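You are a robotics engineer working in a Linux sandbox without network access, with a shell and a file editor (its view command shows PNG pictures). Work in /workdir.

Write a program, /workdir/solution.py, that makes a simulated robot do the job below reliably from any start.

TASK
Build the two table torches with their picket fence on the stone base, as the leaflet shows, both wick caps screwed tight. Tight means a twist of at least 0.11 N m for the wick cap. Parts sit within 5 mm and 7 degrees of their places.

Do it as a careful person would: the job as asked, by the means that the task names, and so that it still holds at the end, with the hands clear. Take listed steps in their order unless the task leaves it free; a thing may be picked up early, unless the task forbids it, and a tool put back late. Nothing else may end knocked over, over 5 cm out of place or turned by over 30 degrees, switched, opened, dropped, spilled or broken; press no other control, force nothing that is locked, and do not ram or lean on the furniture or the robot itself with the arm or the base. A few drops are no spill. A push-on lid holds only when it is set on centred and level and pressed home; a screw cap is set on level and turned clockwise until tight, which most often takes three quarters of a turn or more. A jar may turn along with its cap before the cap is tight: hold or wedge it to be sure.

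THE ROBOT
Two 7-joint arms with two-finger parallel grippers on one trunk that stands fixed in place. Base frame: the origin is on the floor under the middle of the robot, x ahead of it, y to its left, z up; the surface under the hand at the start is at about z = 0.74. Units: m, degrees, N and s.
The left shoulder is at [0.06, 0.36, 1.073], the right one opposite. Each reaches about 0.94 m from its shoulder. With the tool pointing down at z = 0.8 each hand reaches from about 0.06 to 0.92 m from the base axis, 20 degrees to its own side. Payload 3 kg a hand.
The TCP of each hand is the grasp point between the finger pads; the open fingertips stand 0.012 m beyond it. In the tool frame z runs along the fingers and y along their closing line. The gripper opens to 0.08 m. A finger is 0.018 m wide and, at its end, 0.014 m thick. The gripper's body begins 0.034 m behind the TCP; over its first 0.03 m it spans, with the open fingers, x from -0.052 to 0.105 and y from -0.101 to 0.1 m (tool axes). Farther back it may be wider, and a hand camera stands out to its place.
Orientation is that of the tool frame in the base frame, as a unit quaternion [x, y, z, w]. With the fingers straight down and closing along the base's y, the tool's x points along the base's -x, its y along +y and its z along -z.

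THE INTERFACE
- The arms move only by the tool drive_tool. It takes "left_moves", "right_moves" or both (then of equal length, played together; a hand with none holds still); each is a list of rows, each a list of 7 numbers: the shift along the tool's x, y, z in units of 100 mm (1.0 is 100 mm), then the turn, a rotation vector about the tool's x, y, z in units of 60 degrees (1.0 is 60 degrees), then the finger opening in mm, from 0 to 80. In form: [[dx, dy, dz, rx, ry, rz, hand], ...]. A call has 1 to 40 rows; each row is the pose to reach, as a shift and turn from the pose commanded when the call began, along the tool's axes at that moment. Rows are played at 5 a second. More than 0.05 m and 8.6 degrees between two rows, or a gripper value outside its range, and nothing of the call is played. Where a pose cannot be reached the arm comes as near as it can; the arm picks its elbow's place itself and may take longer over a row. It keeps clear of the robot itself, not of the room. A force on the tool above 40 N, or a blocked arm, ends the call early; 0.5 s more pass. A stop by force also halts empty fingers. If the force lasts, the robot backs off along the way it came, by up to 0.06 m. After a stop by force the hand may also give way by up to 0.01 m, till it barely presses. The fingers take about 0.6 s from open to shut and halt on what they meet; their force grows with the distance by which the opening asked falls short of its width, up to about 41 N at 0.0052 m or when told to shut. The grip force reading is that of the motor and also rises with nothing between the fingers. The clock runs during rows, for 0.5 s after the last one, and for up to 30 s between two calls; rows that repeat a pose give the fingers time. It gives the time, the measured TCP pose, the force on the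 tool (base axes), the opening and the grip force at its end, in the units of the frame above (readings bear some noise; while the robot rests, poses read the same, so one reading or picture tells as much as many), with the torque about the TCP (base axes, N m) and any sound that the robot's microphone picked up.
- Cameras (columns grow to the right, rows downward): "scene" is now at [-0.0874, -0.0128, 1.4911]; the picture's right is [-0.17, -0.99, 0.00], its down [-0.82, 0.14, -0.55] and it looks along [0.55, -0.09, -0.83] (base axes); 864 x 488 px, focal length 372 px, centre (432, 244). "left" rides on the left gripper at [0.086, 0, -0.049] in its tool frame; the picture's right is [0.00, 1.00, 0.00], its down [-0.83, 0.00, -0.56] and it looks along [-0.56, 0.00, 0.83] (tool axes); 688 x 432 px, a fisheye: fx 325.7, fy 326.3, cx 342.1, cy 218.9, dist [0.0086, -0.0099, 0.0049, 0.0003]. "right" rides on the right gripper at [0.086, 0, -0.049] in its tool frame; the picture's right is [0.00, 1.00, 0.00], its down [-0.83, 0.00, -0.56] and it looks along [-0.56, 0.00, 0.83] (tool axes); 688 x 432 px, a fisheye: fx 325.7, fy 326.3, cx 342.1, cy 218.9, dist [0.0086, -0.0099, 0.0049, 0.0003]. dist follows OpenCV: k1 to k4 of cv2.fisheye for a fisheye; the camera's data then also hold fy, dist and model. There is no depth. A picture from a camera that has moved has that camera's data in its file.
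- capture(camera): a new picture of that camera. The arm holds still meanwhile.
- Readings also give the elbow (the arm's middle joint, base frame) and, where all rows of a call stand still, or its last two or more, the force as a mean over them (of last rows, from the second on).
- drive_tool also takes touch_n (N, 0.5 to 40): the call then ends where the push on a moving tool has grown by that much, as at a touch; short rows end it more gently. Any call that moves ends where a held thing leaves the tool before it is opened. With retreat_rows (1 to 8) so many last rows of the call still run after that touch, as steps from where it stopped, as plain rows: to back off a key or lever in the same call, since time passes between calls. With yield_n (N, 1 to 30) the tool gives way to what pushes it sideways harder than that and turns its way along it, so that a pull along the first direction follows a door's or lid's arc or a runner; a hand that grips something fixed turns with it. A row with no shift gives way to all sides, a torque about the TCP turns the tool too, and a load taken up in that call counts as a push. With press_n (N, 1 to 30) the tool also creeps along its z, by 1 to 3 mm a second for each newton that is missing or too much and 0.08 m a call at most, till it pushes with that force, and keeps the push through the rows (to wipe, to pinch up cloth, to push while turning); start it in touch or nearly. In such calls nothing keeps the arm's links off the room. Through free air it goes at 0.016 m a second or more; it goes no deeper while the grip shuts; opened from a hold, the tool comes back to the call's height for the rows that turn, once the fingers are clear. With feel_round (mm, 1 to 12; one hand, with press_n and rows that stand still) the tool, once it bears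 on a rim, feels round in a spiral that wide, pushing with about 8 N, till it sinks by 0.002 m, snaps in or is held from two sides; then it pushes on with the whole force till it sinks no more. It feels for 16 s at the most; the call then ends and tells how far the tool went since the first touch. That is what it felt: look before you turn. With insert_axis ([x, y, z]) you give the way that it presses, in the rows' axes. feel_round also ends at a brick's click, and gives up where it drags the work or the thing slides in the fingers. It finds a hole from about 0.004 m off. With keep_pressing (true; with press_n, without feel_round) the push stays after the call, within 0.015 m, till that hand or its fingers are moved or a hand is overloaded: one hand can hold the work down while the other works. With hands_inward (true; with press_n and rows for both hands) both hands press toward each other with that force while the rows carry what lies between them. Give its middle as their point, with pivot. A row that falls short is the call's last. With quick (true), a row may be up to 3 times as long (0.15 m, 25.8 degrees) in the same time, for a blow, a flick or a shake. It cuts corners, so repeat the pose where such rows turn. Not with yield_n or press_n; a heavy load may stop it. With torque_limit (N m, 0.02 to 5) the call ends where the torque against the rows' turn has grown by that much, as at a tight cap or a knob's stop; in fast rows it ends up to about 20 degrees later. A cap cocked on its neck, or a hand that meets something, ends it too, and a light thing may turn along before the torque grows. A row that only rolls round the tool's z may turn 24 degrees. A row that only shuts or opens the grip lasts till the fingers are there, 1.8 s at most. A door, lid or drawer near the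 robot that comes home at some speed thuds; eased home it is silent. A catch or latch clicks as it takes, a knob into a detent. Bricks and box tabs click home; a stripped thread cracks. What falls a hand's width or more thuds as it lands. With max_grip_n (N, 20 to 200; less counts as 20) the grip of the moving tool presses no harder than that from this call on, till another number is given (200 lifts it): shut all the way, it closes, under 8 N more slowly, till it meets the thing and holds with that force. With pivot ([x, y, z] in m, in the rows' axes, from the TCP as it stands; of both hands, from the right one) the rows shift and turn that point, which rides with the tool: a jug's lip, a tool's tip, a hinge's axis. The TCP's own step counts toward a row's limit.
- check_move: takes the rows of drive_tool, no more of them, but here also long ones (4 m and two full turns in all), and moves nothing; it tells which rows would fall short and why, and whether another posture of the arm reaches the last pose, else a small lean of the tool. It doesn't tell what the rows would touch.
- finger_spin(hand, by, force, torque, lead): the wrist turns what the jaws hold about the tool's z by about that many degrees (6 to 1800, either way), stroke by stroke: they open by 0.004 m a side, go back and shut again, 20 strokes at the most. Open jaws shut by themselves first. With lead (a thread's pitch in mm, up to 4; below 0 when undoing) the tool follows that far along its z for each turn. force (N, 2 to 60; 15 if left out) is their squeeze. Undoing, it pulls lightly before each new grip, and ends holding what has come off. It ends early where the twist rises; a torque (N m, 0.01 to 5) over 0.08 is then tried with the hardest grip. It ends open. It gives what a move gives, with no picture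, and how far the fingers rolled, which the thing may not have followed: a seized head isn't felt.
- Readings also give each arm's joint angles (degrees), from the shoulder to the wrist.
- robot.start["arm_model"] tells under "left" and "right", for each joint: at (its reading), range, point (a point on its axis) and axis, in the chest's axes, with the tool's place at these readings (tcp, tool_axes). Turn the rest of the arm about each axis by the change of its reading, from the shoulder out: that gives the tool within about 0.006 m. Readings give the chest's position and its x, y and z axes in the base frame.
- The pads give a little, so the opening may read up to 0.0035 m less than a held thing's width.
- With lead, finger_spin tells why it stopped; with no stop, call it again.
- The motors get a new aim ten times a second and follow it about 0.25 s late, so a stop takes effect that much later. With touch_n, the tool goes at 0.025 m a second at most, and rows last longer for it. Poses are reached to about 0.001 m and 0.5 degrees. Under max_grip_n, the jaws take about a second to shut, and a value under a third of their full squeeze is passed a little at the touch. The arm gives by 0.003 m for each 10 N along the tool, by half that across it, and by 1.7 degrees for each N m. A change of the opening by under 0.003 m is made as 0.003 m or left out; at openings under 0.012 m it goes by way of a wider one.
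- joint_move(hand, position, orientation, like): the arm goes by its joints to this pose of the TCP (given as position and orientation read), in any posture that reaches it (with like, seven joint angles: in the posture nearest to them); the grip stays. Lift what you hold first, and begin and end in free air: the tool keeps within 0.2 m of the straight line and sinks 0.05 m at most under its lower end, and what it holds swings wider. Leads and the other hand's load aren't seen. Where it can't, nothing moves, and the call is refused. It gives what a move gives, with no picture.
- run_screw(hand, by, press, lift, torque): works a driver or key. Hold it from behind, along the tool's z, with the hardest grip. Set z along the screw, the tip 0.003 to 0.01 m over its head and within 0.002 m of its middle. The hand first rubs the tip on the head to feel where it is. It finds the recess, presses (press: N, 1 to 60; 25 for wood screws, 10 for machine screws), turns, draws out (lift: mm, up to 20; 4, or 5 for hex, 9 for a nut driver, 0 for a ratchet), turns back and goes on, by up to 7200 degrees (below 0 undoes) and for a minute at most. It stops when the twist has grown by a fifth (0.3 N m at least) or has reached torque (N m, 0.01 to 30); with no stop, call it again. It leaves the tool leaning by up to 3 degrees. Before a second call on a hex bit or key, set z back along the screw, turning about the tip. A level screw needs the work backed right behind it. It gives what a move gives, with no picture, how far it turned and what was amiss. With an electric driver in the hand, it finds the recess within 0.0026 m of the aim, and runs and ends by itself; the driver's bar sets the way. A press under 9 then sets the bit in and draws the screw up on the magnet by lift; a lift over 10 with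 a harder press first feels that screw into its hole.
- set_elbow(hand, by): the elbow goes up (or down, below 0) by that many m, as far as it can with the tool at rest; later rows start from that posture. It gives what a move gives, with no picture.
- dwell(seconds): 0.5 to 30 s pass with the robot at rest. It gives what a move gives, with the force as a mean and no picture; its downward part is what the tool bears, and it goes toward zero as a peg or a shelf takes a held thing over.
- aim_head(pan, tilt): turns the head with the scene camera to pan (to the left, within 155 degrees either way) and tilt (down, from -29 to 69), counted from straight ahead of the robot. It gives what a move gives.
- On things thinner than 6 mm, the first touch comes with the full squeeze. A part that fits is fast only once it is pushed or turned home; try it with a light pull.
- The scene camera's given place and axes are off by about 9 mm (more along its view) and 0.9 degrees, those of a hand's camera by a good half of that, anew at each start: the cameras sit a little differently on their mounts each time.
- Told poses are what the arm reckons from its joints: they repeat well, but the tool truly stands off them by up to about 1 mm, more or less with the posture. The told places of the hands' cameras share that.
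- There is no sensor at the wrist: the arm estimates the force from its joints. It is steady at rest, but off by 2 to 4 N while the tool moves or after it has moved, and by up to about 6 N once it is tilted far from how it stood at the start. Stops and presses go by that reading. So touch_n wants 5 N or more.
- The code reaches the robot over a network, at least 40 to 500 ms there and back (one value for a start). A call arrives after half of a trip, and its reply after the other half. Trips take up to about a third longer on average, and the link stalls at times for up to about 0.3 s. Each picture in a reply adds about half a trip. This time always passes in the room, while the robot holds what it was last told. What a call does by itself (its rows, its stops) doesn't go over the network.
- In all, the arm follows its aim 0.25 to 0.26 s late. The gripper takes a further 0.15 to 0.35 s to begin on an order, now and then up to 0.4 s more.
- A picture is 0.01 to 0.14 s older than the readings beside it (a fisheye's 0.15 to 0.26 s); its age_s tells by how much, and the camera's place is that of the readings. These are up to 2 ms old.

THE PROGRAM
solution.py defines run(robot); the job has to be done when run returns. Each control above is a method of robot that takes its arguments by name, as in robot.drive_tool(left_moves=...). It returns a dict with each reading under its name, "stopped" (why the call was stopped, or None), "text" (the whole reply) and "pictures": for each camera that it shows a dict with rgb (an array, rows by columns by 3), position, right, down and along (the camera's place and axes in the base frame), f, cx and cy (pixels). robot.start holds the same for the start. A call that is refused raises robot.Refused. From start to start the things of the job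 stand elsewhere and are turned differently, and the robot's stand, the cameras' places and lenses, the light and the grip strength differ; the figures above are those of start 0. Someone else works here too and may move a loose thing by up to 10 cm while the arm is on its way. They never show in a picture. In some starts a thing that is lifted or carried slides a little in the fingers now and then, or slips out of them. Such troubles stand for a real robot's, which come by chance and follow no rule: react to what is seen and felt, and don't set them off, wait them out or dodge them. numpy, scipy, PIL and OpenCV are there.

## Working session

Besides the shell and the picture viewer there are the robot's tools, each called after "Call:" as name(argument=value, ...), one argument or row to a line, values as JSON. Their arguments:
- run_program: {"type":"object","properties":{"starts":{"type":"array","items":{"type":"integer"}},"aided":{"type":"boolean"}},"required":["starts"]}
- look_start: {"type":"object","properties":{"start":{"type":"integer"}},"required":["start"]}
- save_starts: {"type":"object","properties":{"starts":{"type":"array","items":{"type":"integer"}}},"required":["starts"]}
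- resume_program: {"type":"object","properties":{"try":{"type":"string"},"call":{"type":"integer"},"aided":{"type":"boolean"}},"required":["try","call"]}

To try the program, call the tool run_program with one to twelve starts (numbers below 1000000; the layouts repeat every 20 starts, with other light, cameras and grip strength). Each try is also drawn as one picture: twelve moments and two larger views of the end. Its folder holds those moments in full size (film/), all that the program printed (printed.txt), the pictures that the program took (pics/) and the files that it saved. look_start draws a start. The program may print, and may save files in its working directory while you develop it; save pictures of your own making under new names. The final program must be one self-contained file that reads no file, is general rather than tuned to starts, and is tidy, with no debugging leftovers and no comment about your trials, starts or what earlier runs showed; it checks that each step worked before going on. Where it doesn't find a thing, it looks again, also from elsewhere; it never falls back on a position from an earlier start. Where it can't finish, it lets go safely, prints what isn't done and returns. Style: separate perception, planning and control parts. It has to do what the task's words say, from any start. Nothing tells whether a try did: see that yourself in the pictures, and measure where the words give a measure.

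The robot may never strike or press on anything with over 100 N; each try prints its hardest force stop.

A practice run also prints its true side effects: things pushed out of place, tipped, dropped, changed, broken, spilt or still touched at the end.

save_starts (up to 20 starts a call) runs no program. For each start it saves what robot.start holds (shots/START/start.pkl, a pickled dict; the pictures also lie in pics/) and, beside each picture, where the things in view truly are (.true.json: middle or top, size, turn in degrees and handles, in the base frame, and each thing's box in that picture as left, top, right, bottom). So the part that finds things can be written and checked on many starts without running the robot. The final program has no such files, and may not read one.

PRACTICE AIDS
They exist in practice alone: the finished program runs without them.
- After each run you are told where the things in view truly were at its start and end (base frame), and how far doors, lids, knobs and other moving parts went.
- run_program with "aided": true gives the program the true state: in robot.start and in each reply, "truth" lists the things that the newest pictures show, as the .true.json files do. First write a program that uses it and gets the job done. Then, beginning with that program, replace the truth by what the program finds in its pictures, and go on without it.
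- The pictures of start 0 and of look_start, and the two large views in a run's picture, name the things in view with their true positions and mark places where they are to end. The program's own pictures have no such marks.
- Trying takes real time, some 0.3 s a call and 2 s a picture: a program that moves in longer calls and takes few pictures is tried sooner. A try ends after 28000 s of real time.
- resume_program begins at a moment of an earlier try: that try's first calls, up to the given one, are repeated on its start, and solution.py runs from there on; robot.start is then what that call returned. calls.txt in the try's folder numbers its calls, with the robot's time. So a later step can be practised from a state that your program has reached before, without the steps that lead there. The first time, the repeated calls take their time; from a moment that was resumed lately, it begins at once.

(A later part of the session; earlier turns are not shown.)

```bash
cd /workdir; cat src/65_plan.py
```

```text
SIDES = {"left": 1, "right": -1}
TRAVEL_Z = 1.055
TIGHTEST_GAP, ARM_DOUBT = 0.003, 0.005
# The hand's pitches for a standing part, for a fallen one, and for one under the torches.
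PITCHES = (0, 12, -12, 24, -24)
MORE_PITCHES = (*PITCHES, -36, -45)
ALL_PITCHES = (*MORE_PITCHES, 36, -57, -69, -81)
# A hand that lies nearly level comes no closer to the table with its TCP.
LEVEL_HAND_Z = TABLE + 0.029
AROUND = range(0, 360, 15)
MOST_TRIES, HOPELESS = 120, 20
# How far a part is pushed where no hand gets round it, and the opening and the pitches of the hand that does so.
SHOVE, SHUT, SHOVE_PITCHES = 0.06, 0.001, (0, 24, -24, 48, -45)
# The holding hand takes the canister by its fingertips just over the basket, and slopes up a little,
# so that the fingers on the cap pass over its fingers and in front of its body.
HOLD_Z, HOLD_PITCH, HOLD_SHORT, HOLD_WAY = TABLE + 0.225, 94, 0.007, 0.065
SCREW_Z, STROKE = TABLE + 0.2495, 180
# Bearings at which a level hand can take a canister, each with a posture of the arm near it.
FROM_SIDE, FROM_FRONT = (20, 10, -10, 135, 100, 85, -150), (60, 42, -30, 95, -143, 43, -185)
HOLDS = ((90, FROM_SIDE), (75, FROM_SIDE), (12, FROM_FRONT), (4, FROM_FRONT))
# Where the left hand looks from: x and y from the stone, z, yaw and pitch. The right hand mirrors it.
STATIONS = ((0, 0.35, 1.08, 0, -20), (-0.03, 0.35, 1.06, -70, 0), (-0.03, 0.10, 0.99, -80, 0),
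            (-0.07, 0.04, 0.97, 0, 0), (-0.03, 0.04, 1.03, 55, 0))
MORE_STATIONS = ((-0.03, 0.30, 1.06, 35, 0), (-0.06, 0.20, 1.06, 0, 10), (0, 0.20, 1.08, -110, 0), (0, 0.12, 1.08, 0, -20))


def park_stance(hand, stone):
    return Stance(np.array([min(stone[0] + 0.02, 0.55), stone[1] + 0.35 * SIDES[hand], 1.08]))


def survey_stances(hand, middle, stations, lowest):
    side = SIDES[hand]
    return [Stance(np.array([np.clip(middle[0] + x, 0.42, 0.66), middle[1] + side * y, max(z, lowest)]), side * yaw, pitch)
            for x, y, z, yaw, pitch in stations]


def gap_cost(gap):
    return np.inf if gap < TIGHTEST_GAP else 4 * max(0.0, 1 - gap / 0.025) ** 2


def facing(hand, place, yaw, pitch):
    """A stance, with its yaw counted within the turn that the hand's wrist can make."""
    middle = -55 * SIDES[hand]
    return Stance(place, middle + wrapped(yaw - middle), pitch)


@dataclass(eq=False)
class Grasp:
    """A hand round a thing. Its yaw differs from the thing's heading by side, and by skew till the fingers shut."""
    hand: str
    thing: Thing
    stance: Stance
    opening: float
    side: float
    skew: float
    tightness: float
    approach: "Way" = None


@dataclass
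class Way:
    """A way through the air, with the joints at its end."""
    cost: float
    joints: np.ndarray = None
    stances: list = None


@dataclass
class Transfer:
    """How a hand takes a thing to where it is the goal."""
    grasp: Grasp
    goal: Thing
    release: Stance
    carry: list
    cost: float


@dataclass
class Screwing:
    """How one hand holds a canister, lying level, while the other turns its cap from above."""
    holder: str
    postures: list
    high: Stance
    ready: Stance
    hold: Stance
    turner: str
    grip: Stance


class Planner:
    """Chooses hands, grips and ways, by playing them through on the arms' kinematics."""

    def __init__(self, arms, world):
        self.world = world
        self.kinematics = {hand: arm.kinematics for hand, arm in arms.items()}
        self.park = {hand: arm.park for hand, arm in arms.items()}
        self.parked = {hand: arm.parked for hand, arm in arms.items()}

    def obstacles(self, hand, things):
        other = opposite(hand)
        gripper = [np.r_[self.park[other].place + (0, y, 0.07), 0.05] for y in (-0.06, 0, 0.06)]
        balls = [self.world.room, self.kinematics[other].body(self.parked[other])[1], gripper]
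        return Obstacles(np.concatenate(balls + [thing.balls() for thing in things]), self.world.sides)

    def play(self, hand, joints, stances, obstacles, boxes):
        """The cost of going through the stances, and the joints at their end."""
        postures = self.kinematics[hand].follow(joints, route(stances))
        return (np.inf, None) if postures is None else (self.cost(hand, postures, obstacles, boxes), postures[-1])

    def cost(self, hand, postures, obstacles, boxes):
        kinematics, gap = self.kinematics[hand], np.inf
        for joints in postures:
            tool, balls = kinematics.body(joints)
            gap = min(gap, obstacles.from_arm(balls) - ARM_DOUBT, obstacles.from_hand(tool, boxes))
        return gap_cost(gap) + max(0.0, 1 - kinematics.room(np.array(postures))[:, 6].min() / JOINT_MARGIN)

    def fly(self, hand, joints, start, ends, obstacles, boxes):
        """The better way from a stance to those in ends: straight, or round by the robot's side."""
        nearest = min(start.place[0], ends[0].place[0], self.world.stone.place[0] - 0.05)
        detour = [replace(stance, place=np.r_[nearest, stance.place[1:]]) for stance in (start, ends[0])]
        best = Way(np.inf)
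        for extra, via in ((0.0, []), (0.2, detour)):
            if best.cost > extra:
                cost, reached = self.play(hand, joints, [start, *via, *ends], obstacles, boxes)
                best = min(best, Way(cost + extra, reached, [*via, ends[0]]), key=lambda way: way.cost)
        return best

    def tightness(self, hand, stance, obstacles, boxes):
        """The cost of having the hand in a stance."""
        if not self.kinematics[hand].reaches(stance.at(TRAVEL_Z).frame):
            return np.inf
        return gap_cost(min(obstacles.from_hand(stance.raised(rise).frame, boxes) for rise in (0, 0.02)))

    def grasps(self, thing, others, count=None):
        """The ways for a hand to be round the thing, at so many of its grips. One that has fallen may be taken askew."""
        found, itself = [], Obstacles(thing.balls(), self.world.sides)
        pitches = ALL_PITCHES if self.world.on_stone(thing) else MORE_PITCHES if thing.fallen else PITCHES
        for hand in SIDES:
            obstacles = self.obstacles(hand, others)
            for place, offset, pitch in product(thing.grips()[:count], AROUND if thing.kind.round else (90, 270), pitches):
                stance = facing(hand, place, thing.heading + offset, pitch)
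                opening = round(thing.span(stance.frame) + 0.014, 3) if thing.fallen else thing.kind.opening
                tightness = self.tightness(hand, stance, obstacles, hand_boxes(opening)) if opening <= 0.08 else np.inf
                if tightness < np.inf and itself.from_hand(stance.frame, hand_boxes()) > TIGHTEST_GAP:
                    side = 180 * (90 < offset <= 270) if thing.fallen else offset
                    found.append(Grasp(hand, thing, stance, opening, side, abs(wrapped(offset - side)), tightness))
        return sorted(found, key=lambda grasp: grasp.tightness)

    def approach(self, grasp, obstacles):
        if grasp.approach is None:
            hand, stance, hover = grasp.hand, grasp.stance, grasp.stance.hover()
            dip = [hover.at(TRAVEL_Z), hover, stance.raised(0.015), stance, *stance.way_out(TRAVEL_Z)]
            grasp.approach = self.fly(hand, self.parked[hand], self.park[hand], dip, obstacles, hand_boxes(grasp.opening))
        return grasp.approach

    def pairs(self, grasps, goal, obstacles):
        """Each grasp with each release that suits it, and with the least cost and the awkwardness of the pair.

        The hand pitches on the way by as much as a fallen thing is to be tipped up.
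        """
        @cache
        def releases(hand, place, yaws, pitch):
            stances = [facing(hand, np.array(place), yaw, pitch) for yaw in yaws]
            return [(self.tightness(hand, stance, obstacles[hand], hand_boxes()), stance) for stance in stances]

        for grasp in grasps:
            hand, thing, first = grasp.hand, grasp.thing, grasp.stance
            tip = thing.fallen * round(lean_of(thing.frame) - lean_of(goal.frame), 1)
            if tip and grasp.skew > 15:
                continue
            x, y, z = apply(goal.frame @ np.linalg.inv(thing.frame), first.place)
            yaws = AROUND if thing.kind.round and (tip or not thing.fallen) else (goal.heading + grasp.side,)
            for tightness, last in releases(hand, (x, y, max(z, LEVEL_HAND_Z * (abs(tip) > 45))), yaws,
                                            first.pitch + (tip if grasp.side else -tip)):
                awkward = ((abs(first.pitch) + abs(last.pitch) - abs(tip) + grasp.skew) / 40
                           + (abs(first.yaw) + abs(last.yaw) + abs(last.yaw - first.yaw) / 2) / 400
                           + length(thing.place - self.park[hand].place))
                yield grasp.tightness + tightness + awkward, awkward, grasp, last

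    def transfer(self, grasps, goal, others):
        """The best way to take a thing to the goal by one of the grasps and past the other things, or None."""
        best, bound, tries = None, np.inf, Counter()
        obstacles = {hand: self.obstacles(hand, others) for hand in SIDES}
        for least, cost, grasp, release in sorted(self.pairs(grasps, goal, obstacles), key=lambda pair: pair[0]):
            if least >= bound - 0.1 or tries.total() >= MOST_TRIES:
                break
            hand = grasp.hand
            if tries[release] > 1 or (cost := cost + self.approach(grasp, obstacles[hand]).cost) >= bound:
                continue
            tries[release] += 1
            carry = self.fly(hand, grasp.approach.joints, grasp.approach.stances[-1], self.dip(release),
                             obstacles[hand], hand_boxes())
            if (cost := cost + carry.cost) >= bound:
                continue
            retreat = self.fly(hand, carry.joints, carry.stances[-1], [self.park[hand]],
                               obstacles[hand], hand_boxes(grasp.opening))
            if (cost := cost + retreat.cost) < bound:
                best, bound = Transfer(grasp, goal, release, carry.stances, cost), cost
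        return best

    def lowest_carry(self, plan, joints, others):
        """The plan's carry at the least height at which the hand and its load pass freely."""
        hand, thing, start = plan.grasp.hand, plan.grasp.thing, plan.grasp.stance
        obstacles, corners = self.obstacles(hand, others), thing.shape.corners
        load = thing.gripped(start.frame) @ placed((corners.max(axis=0) + corners.min(axis=0)) / 2)
        boxes = [*hand_boxes(thing.kind.width), (load, np.ptp(corners, axis=0) / 2)]
        for height in np.arange(max(start.place[2], plan.release.place[2]) + 0.025, TRAVEL_Z, 0.015):
            way = [stance.at(height) for stance in (start.hover(), *plan.carry)]
            postures = self.kinematics[hand].follow(joints, route([start, *start.way_out(height), *way[1:]]))
            if postures and self.cost(hand, postures[-len(route(way)) - 1:], obstacles, boxes) < 0.3:
                if self.play(hand, postures[-1], [way[-1], *self.dip(plan.release)[1:]], obstacles, hand_boxes())[0] < plan.cost:
                    return way[1:]
        return plan.carry

    def to_seat(self, thing, y, others):
        """The best way for a part straight to its seat, or None."""
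        if thing.fallen and thing.kind.most_tip:
            return None
        grasps = [grasp for grasp in self.grasps(thing, others, 1) if not (grasp.stance.steep and thing.kind.most_tip)]
        return self.transfer(grasps, Thing(thing.kind, self.world.seat(thing.kind, y)), others)

    def foresee(self, thing, y, others):
        """The cost of a part's way to its seat once the earlier parts are built in."""
        earlier = SEATS[:SEATS.index((thing.kind, y))]
        loose = [other for other in others if other.kind not in dict(earlier)]
        plan = self.to_seat(thing, y, loose + [Thing(kind, self.world.seat(kind, at)) for kind, at in earlier])
        return plan.cost if plan else HOPELESS

    def will_fit(self, thing, y, others):
        return self.foresee(thing, y, others) < (5 if thing.fallen else 3.5)

    def choose(self, things, y):
        """The best way for one of two like parts to a seat, with an eye to the way that it leaves the other; or None."""
        def both(plan):
            later = [(other, at) for other in things for at in TORCHES.values() if other is not plan.grasp.thing and at < y]
            return plan.cost + sum(self.foresee(other, at, self.world.others(other)) for other, at in later)

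        return min(filter(None, (self.to_seat(thing, y, self.world.others(thing)) for thing in things)), key=both, default=None)

    def way_home(self, hand, joints, start):
        """How a hand gets from a stance to its park: the stances to fly by, or else the postures to swing through."""
        obstacles, boxes = self.obstacles(hand, self.world.others()), hand_boxes(0.08)
        way = self.fly(hand, joints, start, [self.park[hand]], obstacles, boxes)
        swing = np.linspace(joints, self.parked[hand], 25)
        if way.cost > 0.5 and way.cost > 0.5 + self.cost(hand, swing, obstacles, boxes):
            return [], swing[8::8]
        return (way.stances or [])[:-1], []

    def spots(self, thing, others):
        """Free spots on the table: the best on the thing's side of the stone, then those on the other."""
        table = self.world.table[::23]
        table = table[np.abs(table - self.world.middle)[:, 1] < 0.42]
        gaps = np.minimum(self.world.apart(table, others), KDTree(self.world.room[:, :2]).query(table)[0])
        merit = np.minimum(gaps, 0.12) + 0.3 * np.minimum(self.world.apart(table, [self.world.stone]), 0.14)
        merit -= 0.1 * length(table - thing.place[:2])
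        same_side = (table[:, 1] > self.world.middle[1]) == (thing.place[1] > self.world.middle[1])
        for own in [True] * 7 + [False] * 4:
            spot = table[np.where(same_side == own, merit, -np.inf).argmax()]
            merit[length(table - spot) < 0.06] = -np.inf
            yield spot

    def is_free(self, thing, others):
        balls = thing.balls()
        room = self.world.room[self.world.room[:, 2] < TABLE + 0.1]
        return min(self.world.apart(balls, others).min(), cdist(balls[::5, :2], room[:, :2]).min(initial=1)) > 0.02

    def stand(self, thing, grasps, spot, turn, others):
        """The ways to stand the thing at a spot; a cane stands on either end."""
        lean = lean_of(thing.frame)
        if thing.fallen and not thing.kind.most_tip:
            return []
        tips = (lean, lean - 180) if thing.kind is CANE and lean > 60 else (min(lean, thing.kind.most_tip),)
        return list(filter(None, (self.transfer(grasps, thing.set_on(spot, turn, tip), others) for tip in tips)))

    def ready(self, thing, y, others):
        """A way to stand a part on a spot from which it can be taken to its seat, or None.

        Failing that, a fallen part is laid on such a spot, turned so that the next grip can set it upright.
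        """
        grasps, good, plans = self.grasps(thing, others), [], []
        obstacles = {hand: self.obstacles(hand, others) for hand in SIDES}
        if not any(self.approach(grasp, obstacles[grasp.hand]).cost < np.inf for grasp in grasps):
            return None
        for spot, turn in product(self.spots(thing, others), [0] if thing.kind.round else range(0, 360, 90)):
            there = thing.set_on(spot, turn).upright()
            if len(plans) < 3 and self.is_free(there, others) and self.will_fit(there, y, others):
                good.append(spot)
                plans += self.stand(thing, grasps, spot, turn, others)
        if plans:
            return min(plans, key=lambda plan: plan.cost)
        for spot, turn in product(good if thing.fallen else (), range(0, 360, 45)):
            there = thing.set_on(spot, turn)
            if self.is_free(there, others) and (plan := self.transfer(grasps, there, others)):
                if self.will_fit(there, y, others) or self.stand(there, self.grasps(there, others), spot, 0, others):
                    return plan
        return None

    def shifts(self, thing, others):
        """The shifts that bring a part into more open space and meet nothing on the way, the best one first."""
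        balls = np.concatenate([self.world.room, *(other.balls() for other in others)])
        low, table = KDTree(balls[balls[:, 2] < TABLE + 0.08, :2]), KDTree(self.world.table)
        everything, outline = KDTree(balls[:, :2]), thing.balls()[:, :2]

        def gap(points, shift):
            return points.query(outline + shift[:2])[0].min()

        def merit(shift):
            return min(gap(everything, shift), 0.08) - table.query((thing.middle + shift)[:2])[0] - 0.5 * shift[0]

        shifts = [apply(placed((0, 0, 0), thing.heading + turn), (SHOVE, 0, 0)) for turn in range(0, 360, 45)]
        least = min(gap(low, np.zeros(3)), 0.01) - 0.002
        free = [shift for shift in shifts if all(gap(low, share * shift) > least for share in (0.25, 0.5, 0.75, 1))]
        return sorted((shift for shift in free if merit(shift) > merit(np.zeros(3))), key=merit, reverse=True)

    def shove(self, thing, others):
        """A way for shut fingers to push a part into more open space: their grasp behind it and the shift; or None."""
        boxes, itself = hand_boxes(SHUT), Obstacles(thing.balls(), self.world.sides)
        obstacles = {hand: (self.obstacles(hand, others), self.obstacles(hand, [*others, thing])) for hand in SIDES}
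        middle = np.r_[thing.middle[:2], max(TABLE + LOWEST_GRIP, thing.balls()[:, 2].max() - 0.018)]
        for shift in self.shifts(thing, others):
            grasps = []
            for hand, yaw, pitch in product(SIDES, AROUND[::2], SHOVE_PITCHES):
                places = (middle - back * shift / SHOVE for back in np.arange(0.03, 0.12, 0.01))
                stances = (facing(hand, place, yaw, pitch) for place in places)
                if start := next((stance for stance in stances if itself.from_hand(stance.frame, boxes) > 0.004), None):
                    tightness = sum(self.tightness(hand, replace(start, place=start.place + share * shift), obstacles[hand][0], boxes)
                                    for share in (0, 1.2))
                    grasps.append(Grasp(hand, thing, start, SHUT, 0, 0, tightness + abs(pitch) / 40 + abs(start.yaw) / 400))
            for grasp in sorted(grasps, key=lambda grasp: grasp.tightness):
                hand, start = grasp.hand, grasp.stance
                if grasp.tightness < np.inf and self.approach(grasp, obstacles[hand][1]).cost < np.inf:
                    way = [grasp.approach.stances[-1], start.hover(), start, replace(start, place=start.place + 1.2 * shift)]
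                    if self.play(hand, grasp.approach.joints, way, obstacles[hand][0], boxes)[0] < np.inf:
                        return grasp, 1.2 * shift
        return None

    @staticmethod
    def dip(stance):
        above = stance.at(TRAVEL_Z)
        return [above, stance.raised(0.03), stance, above]

    def screwing(self, place, others):
        """The best way to hold the canister at this place and turn its cap, or None."""
        best, least, body = None, np.inf, hand_boxes()
        for holder, (bearing, like) in product(SIDES, HOLDS):
            turner, yaw = opposite(holder), -SIDES[holder] * bearing
            kinematics, obstacles = self.kinematics[holder], self.obstacles(holder, others)
            ahead = placed((0, 0, 0), yaw)[:3, 0]
            hold, ready = (Stance(np.r_[place[:2], HOLD_Z] - short * ahead, yaw, HOLD_PITCH)
                           for short in (HOLD_SHORT, HOLD_SHORT + HOLD_WAY))
            high = ready.raised(0.16)
            postures = kinematics.follow(np.array(like, float), glide(kinematics.forward(like)[0], high.frame))
            if postures is None:
                continue
            swing = np.linspace(self.parked[holder], postures[-1], 25)
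            grip = Stance(np.r_[place[:2], SCREW_Z], -SIDES[turner] * 30)
            stroke = replace(grip, yaw=grip.yaw - SIDES[turner] * STROKE)
            cost = (abs(bearing - 90) / 30 + self.cost(holder, swing, obstacles, body)
                    + self.play(holder, swing[-1], [high, ready, hold], obstacles, body)[0]
                    + self.play(turner, self.parked[turner], [self.park[turner], grip.raised(0.045), grip, stroke],
                                self.obstacles(turner, others), body)[0])
            if cost < least:
                best, least = Screwing(holder, list(swing[::8]), high, ready, hold, turner, grip), cost
        return best


def opposite(hand):
    return "left" if hand == "right" else "right"
```

```bash
cd /workdir; cat src/10_head.py src/20_shapes.py src/70_control.py
```

```text
"""Builds the two table torches and their picket fence on the stone base.

The steps follow the leaflet: canes into the stone, fence over the canes, baskets on the
canes, canisters into the baskets, wick caps on and tight. Lengths are in m, angles in
degrees. The parts of this file: shapes, perception, planning, control, the job.
"""
from collections import Counter
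from contextlib import suppress
from dataclasses import dataclass, replace
from functools import cache, cached_property, partial
from itertools import product

import cv2
import numpy as np
from scipy.ndimage import binary_erosion, binary_opening
from scipy.spatial import ConvexHull, KDTree
from scipy.spatial.distance import cdist
from scipy.spatial.transform import Rotation

cv2.setNumThreads(1)

TABLE = 0.74
UP = np.array([0.0, 0.0, 1.0])


class Trouble(Exception):
    """A step did not work."""


def placed(position, yaw=0.0):
    """The upright frame at a position, as a 4 x 4 matrix."""
    frame = np.eye(4)
    frame[:3, :3] = Rotation.from_euler("z", yaw, degrees=True).as_matrix()
    frame[:3, 3] = position
    return frame


def nudge(change):
    """The frame for a shift and a turn (a rotation vector in rad)."""
    frame = placed(change[:3])
    frame[:3, :3] = Rotation.from_rotvec(change[3:]).as_matrix()
    return frame


def tipped(lean):
    return nudge(np.radians([0, 0, 0, -lean, 0, 0]))


def apply(frame, points):
    return np.asarray(points) @ frame[:3, :3].T + frame[:3, 3]


def yaw_of(frame):
    return np.degrees(np.arctan2(frame[1, 0], frame[0, 0]))


def lean_of(frame):
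    return np.degrees(np.arccos(np.clip(frame[2, 2], -1, 1)))


def wrapped(angle):
    return (angle + 180) % 360 - 180


def length(vectors):
    return np.linalg.norm(vectors, axis=-1)


# ======================================================================== shapes


def ring(radius, z, x=0.0, y=0.0, count=40):
    turn = np.linspace(0, 2 * np.pi, count, endpoint=False)
    return np.c_[x + radius * np.cos(turn), y + radius * np.sin(turn), np.full(count, z)]


def lathe(*profile):
    """A convex round body from (radius, height) pairs."""
    return np.concatenate([ring(radius, z) for radius, z in profile])


def block(xs, ys, zs):
    return np.array([(x, y, z) for x in xs for y in ys for z in zs], float)


def trace(corners, spacing):
    """Evenly spaced points and their directions along a closed line."""
    steps = np.roll(corners, -1, axis=0) - corners
    sizes = length(steps)
    ends = np.cumsum(sizes)
    at = np.arange(spacing / 2, ends[-1], spacing)
    i = np.searchsorted(ends, at)
    directions = steps[i] / sizes[i, None]
    return corners[i] + directions * (at - ends[i] + sizes[i])[:, None], directions


class Shape:
    """A thing as convex pieces, and further edges that show on it. Its origin is under its foot."""

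    def __init__(self, colour, pieces, edges=(), spacing=0.002):
        self.colour, self.pieces, self.edges, self.spacing = colour, pieces, list(edges), spacing
        self.faces = [np.unique(ConvexHull(piece).equations.round(7), axis=0) for piece in pieces]
        self.corners = np.concatenate(pieces)
        self.height = self.corners[:, 2].max()

    def moved(self, frame):
        return Shape(self.colour, [apply(frame, piece) for piece in self.pieces],
                     [apply(frame, edge) for edge in self.edges], self.spacing)

    def distance(self, points):
        """About how far the points are outside the thing; below 0 inside."""
        return np.min([(points @ f[:, :3].T + f[:, 3]).max(axis=1) for f in self.faces], axis=0)

    @cached_property
    def balls(self):
        """Small balls (x, y, z, radius) that line the surface from within."""
        axes = [np.arange(low + 0.002, high, 0.008) for low, high in zip(self.corners.min(0), self.corners.max(0))]
        points = np.stack(np.meshgrid(*axes), axis=-1).reshape(-1, 3)
        sparse = np.unique(np.round(self.corners / 0.005), axis=0, return_index=True)[1]
        balls = np.r_[np.c_[points, -self.distance(points)], np.c_[self.corners[sparse], 0 * sparse]]
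        return balls[(balls[:, 3] >= 0) & (balls[:, 3] < 0.008)]

    def hides(self, eye, points, skin=0.0004):
        """Which of the points lie behind the thing as seen from the eye."""
        hidden = np.zeros(len(points), bool)
        for faces in self.faces:
            rate = (points - eye) @ faces[:, :3].T
            reach = -(faces[:, :3] @ eye + faces[:, 3] + skin) / np.where(rate == 0, 1e-12, rate)
            enters = np.where(rate < 0, reach, 0).max(axis=1)
            leaves = np.where(rate >= 0, reach, 1).min(axis=1)
            hidden |= enters < np.minimum(leaves, 1)
        return hidden

    def outline(self, eye):
        """Points and directions of the edges that can be seen from the eye."""
        along = self.corners.mean(axis=0) - eye
        axes = np.linalg.svd(along[None])[2]
        lines = list(self.edges)
        for piece in self.pieces:
            seen = (piece - eye) @ axes.T
            flat = (seen[:, 1:] / seen[:, :1]).astype(np.float32)
            lines.append(piece[cv2.convexHull(flat, returnPoints=False)[:, 0]])
        traces = [trace(line, self.spacing) for line in lines]
        points, directions = (np.concatenate(part) for part in zip(*traces))
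        shown = ~self.hides(eye, points)
        return points[shown], directions[shown]


HOLE_Y = 0.07
STONE_TOP = 0.036
STONE_SHAPE = Shape(
    "sand", [block((-0.055, 0.055), (-0.12, 0.12), (0, STONE_TOP))],
    [block((-0.055, 0.055), (-0.12, 0.12), (STONE_TOP,))[[0, 1, 3, 2]]]
    + [ring(0.0106, STONE_TOP, y=y) for y in (-HOLE_Y, HOLE_Y)], spacing=0.003)


CANE_SHAPE = Shape("bamboo", [lathe((0.0083, 0), (0.01, 0.0037), (0.01, 0.1363), (0.0083, 0.14))])

# What a cane stands in, be it its holder or the stone.
SOCKET_SHAPE = Shape("sand", [lathe((0.018, -0.006), (0.018, 0.026))])

WALL_X = -0.019
PLATE_TOP = 0.008
PICKET = ((0.009, 0), (0.009, 0.0634), (0.0059, 0.072), (0, 0.0785))
FENCE_SHAPE = Shape(
    "white",
    [block((WALL_X, 0.019), (-0.095, 0.095), (0, PLATE_TOP)),
     block((WALL_X, -0.0147), (-0.095, 0.095), (0.0465, 0.0558))]
    + [np.concatenate([block((-0.023, WALL_X), (y - half, y + half), (z,)) for half, z in PICKET])
       for y in 0.028 * np.arange(-3, 4)],
    [ring(0.0112, PLATE_TOP, y=y) for y in (-HOLE_Y, HOLE_Y)], spacing=0.003)

BASKET_SHAPE = Shape(
    "wicker",
    [lathe((0.0149, 0), (0.0149, 0.02)), lathe((0.016, 0.011), (0.016, 0.018)),
     lathe((0.0158, 0.0207), (0.026, 0.0455), (0.0262, 0.0815), (0.0234, 0.088))],
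    [ring(0.022, 0.088)])

CANISTER_SHAPE = Shape(
    "black",
    [lathe((0.0196, 0), (0.021, 0.0019), (0.021, 0.0528), (0.0196, 0.055)),
     lathe((0.0126, 0.05), (0.0126, 0.0622), (0.0114, 0.065))])

CAP_SHAPE = Shape(
    "copper",
    [lathe((0.0151, 0), (0.016, 0.0005), (0.016, 0.0135), (0.014, 0.015)),
     lathe((0.0046, 0.0192), (0.0051, 0.0304), (0.0035, 0.033))],
    [ring(0.0153, 0.0142)], spacing=0.0015)

# The leaflet leans back on its stand. Its origin is at the middle of its front edge.
LEAFLET_SHAPE = Shape(
    "white", [np.concatenate([block((x,), (-0.21, 0.21), (z,)) for x, z in ((0, 0), (0.135, 0.262), (0.193, 0))])],
    spacing=0.006)

BALL_SHAPE = Shape(
    "pink", [lathe(*((0.052 * np.cos(turn), 0.088 * np.sin(turn)) for turn in np.radians(range(-84, 85, 14))))],
    spacing=0.004).moved(placed((0, 0, 0.056)) @ tipped(90))

# A finger's pad, tip, shank and root as seen along the tool's x: y from its inner face, and z.
FINGER = (((0.0002, 0.0089), (0.009, 0.0089), (0.009, -0.0063), (0.0002, -0.0063)),
          ((0.009, 0.0089), (0.014, 0.0089), (0.014, -0.0063), (0.009, -0.0063)),
          ((0.008, -0.0066), (0.0155, -0.0066), (0.026, -0.0225), (0.0183, -0.0225)),
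          ((0.013, -0.0235), (0.026, -0.0235), (0.026, -0.036), (0.013, -0.036)))


@cache
def fingers_shape(opening):
    """Both fingers, in the tool's frame."""
    return Shape("black", [np.array([(x, side * (opening / 2 + y), z) for x in (-0.0088, 0.0088) for y, z in piece])
                           for side in (-1, 1) for piece in FINGER])


@dataclass(frozen=True)
class Kind:
    """A kind of part and how it is handled. Heights count from the table."""
    name: str
    shape: Shape
    grip: tuple             # where the fingers take it, in its own frame
    width: float            # between the fingers
    opening: float          # of the fingers round it
    entry: float            # the height at which it begins to go onto its seat
    seat: float
    stands: float = 0.0     # the height of its foot where it is laid out
    round: bool = True
    lies: tuple = ()        # the leans at which it rests when it has fallen over
    handles: tuple = ()     # how far from its foot the fingers may take it then
    aside: tuple = (0,)     # how far to the side of the grip they may take it to move it out of a tight place
    most_tip: float = 90.0  # how far the hand turns it up to stand it; 0 if it goes straight to its seat


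STONE = Kind("stone", STONE_SHAPE, (0, 0, 0), 0.11, 0, entry=0, seat=0, round=False)
LEAFLET = Kind("leaflet", LEAFLET_SHAPE, (0, 0, 0), 0, 0, entry=0, seat=0, round=False)
BALL = Kind("ball", BALL_SHAPE, (0, 0, 0), 0, 0, entry=0, seat=0, round=False)
CANE = Kind("cane", CANE_SHAPE, (0, 0, 0.122), 0.0192, 0.044, entry=STONE_TOP, seat=0.008, stands=0.006,
            lies=(90,), handles=(0.115, 0.07, 0.025))
FENCE = Kind("fence", FENCE_SHAPE, (-0.021, 0, 0.07), 0.0036, 0.03, entry=0.148, seat=STONE_TOP, round=False,
             aside=(0, -0.028, 0.028, -0.056, 0.056))
BASKET = Kind("basket", BASKET_SHAPE, (0, 0, 0.070), 0.052, 0.075, entry=0.148, seat=0.126,
              lies=(76, 90, 179), handles=(0.068, 0.01))
CANISTER = Kind("canister", CANISTER_SHAPE, (0, 0, 0.054), 0.0406, 0.064, entry=0.214, seat=0.1715,
                lies=(90,), handles=(0.043, 0.0325), most_tip=85)
CAP = Kind("cap", CAP_SHAPE, (0, 0, 0.018), 0.031, 0.054, entry=0.2365, seat=0.2335,
           lies=(90, 123), handles=(0.011,), most_tip=0)
TORCHES = {"left": HOLE_Y, "right": -HOLE_Y}
# The parts in the leaflet's order, with their seats along the stone.
PARTS = {kind: TORCHES if kind.round else {"picket": 0.0} for kind in (CANE, FENCE, BASKET, CANISTER, CAP)}
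SEATS = [(kind, y) for kind, seats in PARTS.items() for y in seats.values()]
GOES_ON = {FENCE: CANE, BASKET: CANE, CANISTER: BASKET, CAP: CANISTER}
CAP_TIGHT = 0.2265
LOWEST_GRIP = 0.018


@dataclass(eq=False)
class Thing:
    kind: Kind
    frame: np.ndarray

    @property
    def shape(self):
        return self.kind.shape

    @property
    def place(self):
        return self.frame[:3, 3]

    @property
    def middle(self):
        return apply(self.frame, self.shape.height / 2 * UP)

    @property
    def lowest(self):
        """The height of its lowest point over the table."""
        return apply(self.frame, self.shape.corners)[:, 2].min() - TABLE

    @property
    def fallen(self):
        return self.kind.round and lean_of(self.frame) > 8

    @property
    def heading(self):
        """The way its foot points if it has fallen; else the way its x points, if that matters."""
        if self.fallen:
            return np.degrees(np.arctan2(-self.frame[1, 2], -self.frame[0, 2]))
        return 0.0 if self.kind.round else yaw_of(self.frame)

    def grips(self):
        """The points at which the fingers may take it, the best one first."""
        standing = self.kind.grip + np.outer(self.kind.aside, (0, 1, 0))
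        points = apply(self.frame, np.outer(self.kind.handles, UP) if self.fallen else standing)
        return np.maximum(points, (-np.inf, -np.inf, TABLE + self.lowest + LOWEST_GRIP))

    def balls(self):
        return np.c_[apply(self.frame, self.shape.balls[:, :3]), self.shape.balls[:, 3]]

    def upright(self):
        """The thing as it stands on the table once it has settled on its foot."""
        return Thing(self.kind, placed([*self.middle[:2], TABLE], yaw_of(self.frame)))

    def set_on(self, spot, turn=0.0, tip=0.0):
        """The thing as it touches the table with its middle over a spot, turned about the vertical and tipped up."""
        hinge = np.cross(self.frame[:3, 2], UP)
        tilt = nudge(np.r_[0, 0, 0, np.radians(tip) * hinge / max(length(hinge), 1e-9)])
        there = Thing(self.kind, placed([*spot[:2], TABLE], turn) @ tilt @ placed(-self.middle) @ self.frame)
        there.frame[2, 3] -= there.lowest
        return there

    def span(self, tool):
        """How far a tool's fingers have to be apart to pass on both sides of it."""
        balls = Thing(self.kind, np.linalg.inv(tool) @ self.frame).balls()
        between = balls[np.abs(balls[:, 0]) - balls[:, 3] < 0.012]
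        return 2 * (np.abs(between[:, 1]) + between[:, 3]).max(initial=0)

    def gripped(self, tool):
        """Its frame from a tool once the fingers have set it square and centred it."""
        frame = np.linalg.inv(tool) @ self.frame
        axis = frame[:3, 2]
        if abs(axis[1]) < 0.7:
            frame = nudge(np.r_[0, 0, 0, Rotation.align_vectors(axis * (1, 0, 1), axis)[0].as_rotvec()]) @ frame
            frame[1, 3] -= apply(frame, self.kind.grip)[1]
        return frame


# ======================================================================== control

TOUCH = 6
FULL_GRIP = 200
# The fingers press with their whole force when they are asked for this much less than a thing's width.
SQUEEZE = 0.007
PARKED_LIKE = np.array([-25.0, -15, 25, 135, 5, 60, 0])


class Arm:
    """Moves one arm, and takes pictures with its camera."""

    def __init__(self, robot, hand):
        self.robot, self.hand, self.reading = robot, hand, robot.start
        self.kinematics = Kinematics(robot.start, hand)
        self.opening, self.mount = self.width, None
        self.park, self.parked, self.sides = None, None, (-np.inf, np.inf)

    @property
    def frame(self):
        frame = placed(self.reading[f"{self.hand}_position"])
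        frame[:3, :3] = Rotation.from_quat(self.reading[f"{self.hand}_orientation"]).as_matrix()
        return frame

    @property
    def joints(self):
        return np.array(self.reading[f"{self.hand}_joint angles"])

    @property
    def width(self):
        return self.reading[f"{self.hand}_width"]

    @property
    def stance(self):
        joints = self.joints
        stance = Stance.of(self.frame, SIDES[self.hand] * (joints[6] - joints[0] - joints[2]))
        return facing(self.hand, stance.place, stance.yaw, stance.pitch) if abs(stance.pitch) > 70 else stance

    def call(self, control, **arguments):
        """Gives an order to the robot; tells why it was stopped, or None."""
        try:
            self.reading = getattr(self.robot, control)(**arguments)
        except self.robot.Refused as refusal:
            raise Trouble(f"the robot refused {control}: {refusal}") from refusal
        if "left the tool" in (self.reading["stopped"] or ""):
            self.opening += 0.02
        return self.reading["stopped"]

    def row(self, frame):
        step = np.linalg.inv(self.frame) @ frame
        turn = Rotation.from_matrix(step[:3, :3]).as_rotvec(degrees=True)
        return [*(10 * step[:3, 3]).tolist(), *(turn / 60).tolist(), min(80.0, 1000 * self.opening)]

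    def free_rows(self, frames):
        """How many of the frames can be run now. An elbow that would swing out to a wall is raised first."""
        if self.kinematics.steps_within(self.joints, frames, self.sides) < min(3, len(frames)):
            self.call("set_elbow", hand=self.hand, by=0.15)
        return max(3, self.kinematics.steps_within(self.joints, frames, self.sides))

    def drive(self, frames, **options):
        """Takes the tool through the frames and lets it settle; tells why it was stopped, or None."""
        frames = [*frames, frames[-1], frames[-1]]
        while frames:
            frames[:1], rows = glide(self.frame, frames[0]), []
            most = self.free_rows(frames[:40])
            while frames and len(rows) < most and (not rows or length(rows[-1][3:6]) < 2.5):
                last = frames.pop(0)
                rows.append(self.row(last))
            stopped = self.call("drive_tool", **{f"{self.hand}_moves": rows}, **options)
            if stopped:
                return stopped
            if len(glide(self.frame, last, 0.008, 4)) > 1:
                raise Trouble(f"the {self.hand} arm fell short")
        return None

    def move(self, frames, **options):
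        stopped = self.drive(frames, **options)
        if stopped:
            raise Trouble(stopped)

    def fly(self, *stances):
        self.move(route([self.stance, *stances], self.frame))

    def slide(self, frame, step=0.015):
        self.move(glide(self.frame, frame, step, 4))

    def lift(self, rise, step=0.015):
        self.slide(placed(rise * UP) @ self.frame, step)

    def feel(self, *legs):
        """Goes gently along legs, each a frame and a step; tells whether it ended at a touch.

        The force is read from the joints, so only a touch that comes twice at one place counts.
        """
        frames, touched = [self.frame], None
        for frame, step in legs:
            frames += glide(frames[-1], frame, step, 1)
        while len(frames) > 1 and (stopped := self.drive(frames[1:], touch_n=TOUCH)):
            if "as much as was asked" not in stopped:
                raise Trouble(stopped)
            here = self.frame[:3, 3]
            if touched is not None and length(here - touched) < 0.004:
                return True
            touched, frames = here, frames[length(np.array(frames)[:, :3, 3] - here).argmin():]
        return False

    def set_fingers(self, opening, force=FULL_GRIP):
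        self.opening = opening
        self.move([self.frame], max_grip_n=force)

    @property
    def loaded(self):
        return self.width - self.opening > 0.0018

    def grasp(self, kind, square=True):
        """Shuts the fingers on a part of this kind; its width is known if they take it square."""
        self.set_fingers(max(0.0, kind.width - SQUEEZE) * square)
        if not self.loaded or square and abs(self.width - kind.width) > 0.005:
            raise Trouble(f"the fingers did not close on the {kind.name}")

    def swing(self, postures):
        """Goes through the postures by the joints."""
        for joints in postures:
            frame = self.kinematics.forward(joints)[0]
            stopped = self.call("joint_move", hand=self.hand, position=frame[:3, 3].tolist(), like=joints.tolist(),
                                orientation=Rotation.from_matrix(frame[:3, :3]).as_quat().tolist())
            if stopped:
                raise Trouble(stopped)

    def set_park(self, stance):
        self.park = stance
        way = glide(self.kinematics.forward(PARKED_LIKE)[0], stance.frame)
        self.parked = self.kinematics.follow(PARKED_LIKE, way)[-1]

    def go_park(self, *via):
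        """Goes out of the way, into a posture that keeps the elbow off the wall."""
        self.fly(*via, self.park)
        if np.abs(self.joints - self.parked).max() > 7:
            self.swing([self.parked])

    def look(self):
        picture = self.robot.capture(camera=self.hand)["pictures"][self.hand]
        view = View(picture, self.frame, [(fingers_shape(round(self.width, 3)), self.frame)])
        if self.mount is not None:
            view.correct(self.mount)
        return view

    def screw(self):
        """Turns a cap down by a stroke; tells whether the twist rose as at a tight cap."""
        self.call("finger_spin", hand=self.hand, by=STROKE, force=20, torque=0.15, lead=2.5)
        self.opening = self.width
        return "twist at the wrist rose" in self.reading["text"]


def look_ahead(robot, head=None):
    """A view of the scene camera, with the head first turned to a pan and tilt if they are given."""
    if head:
        robot.aim_head(pan=head[0], tilt=head[1])
    return View(robot.capture(camera="scene")["pictures"]["scene"])
```

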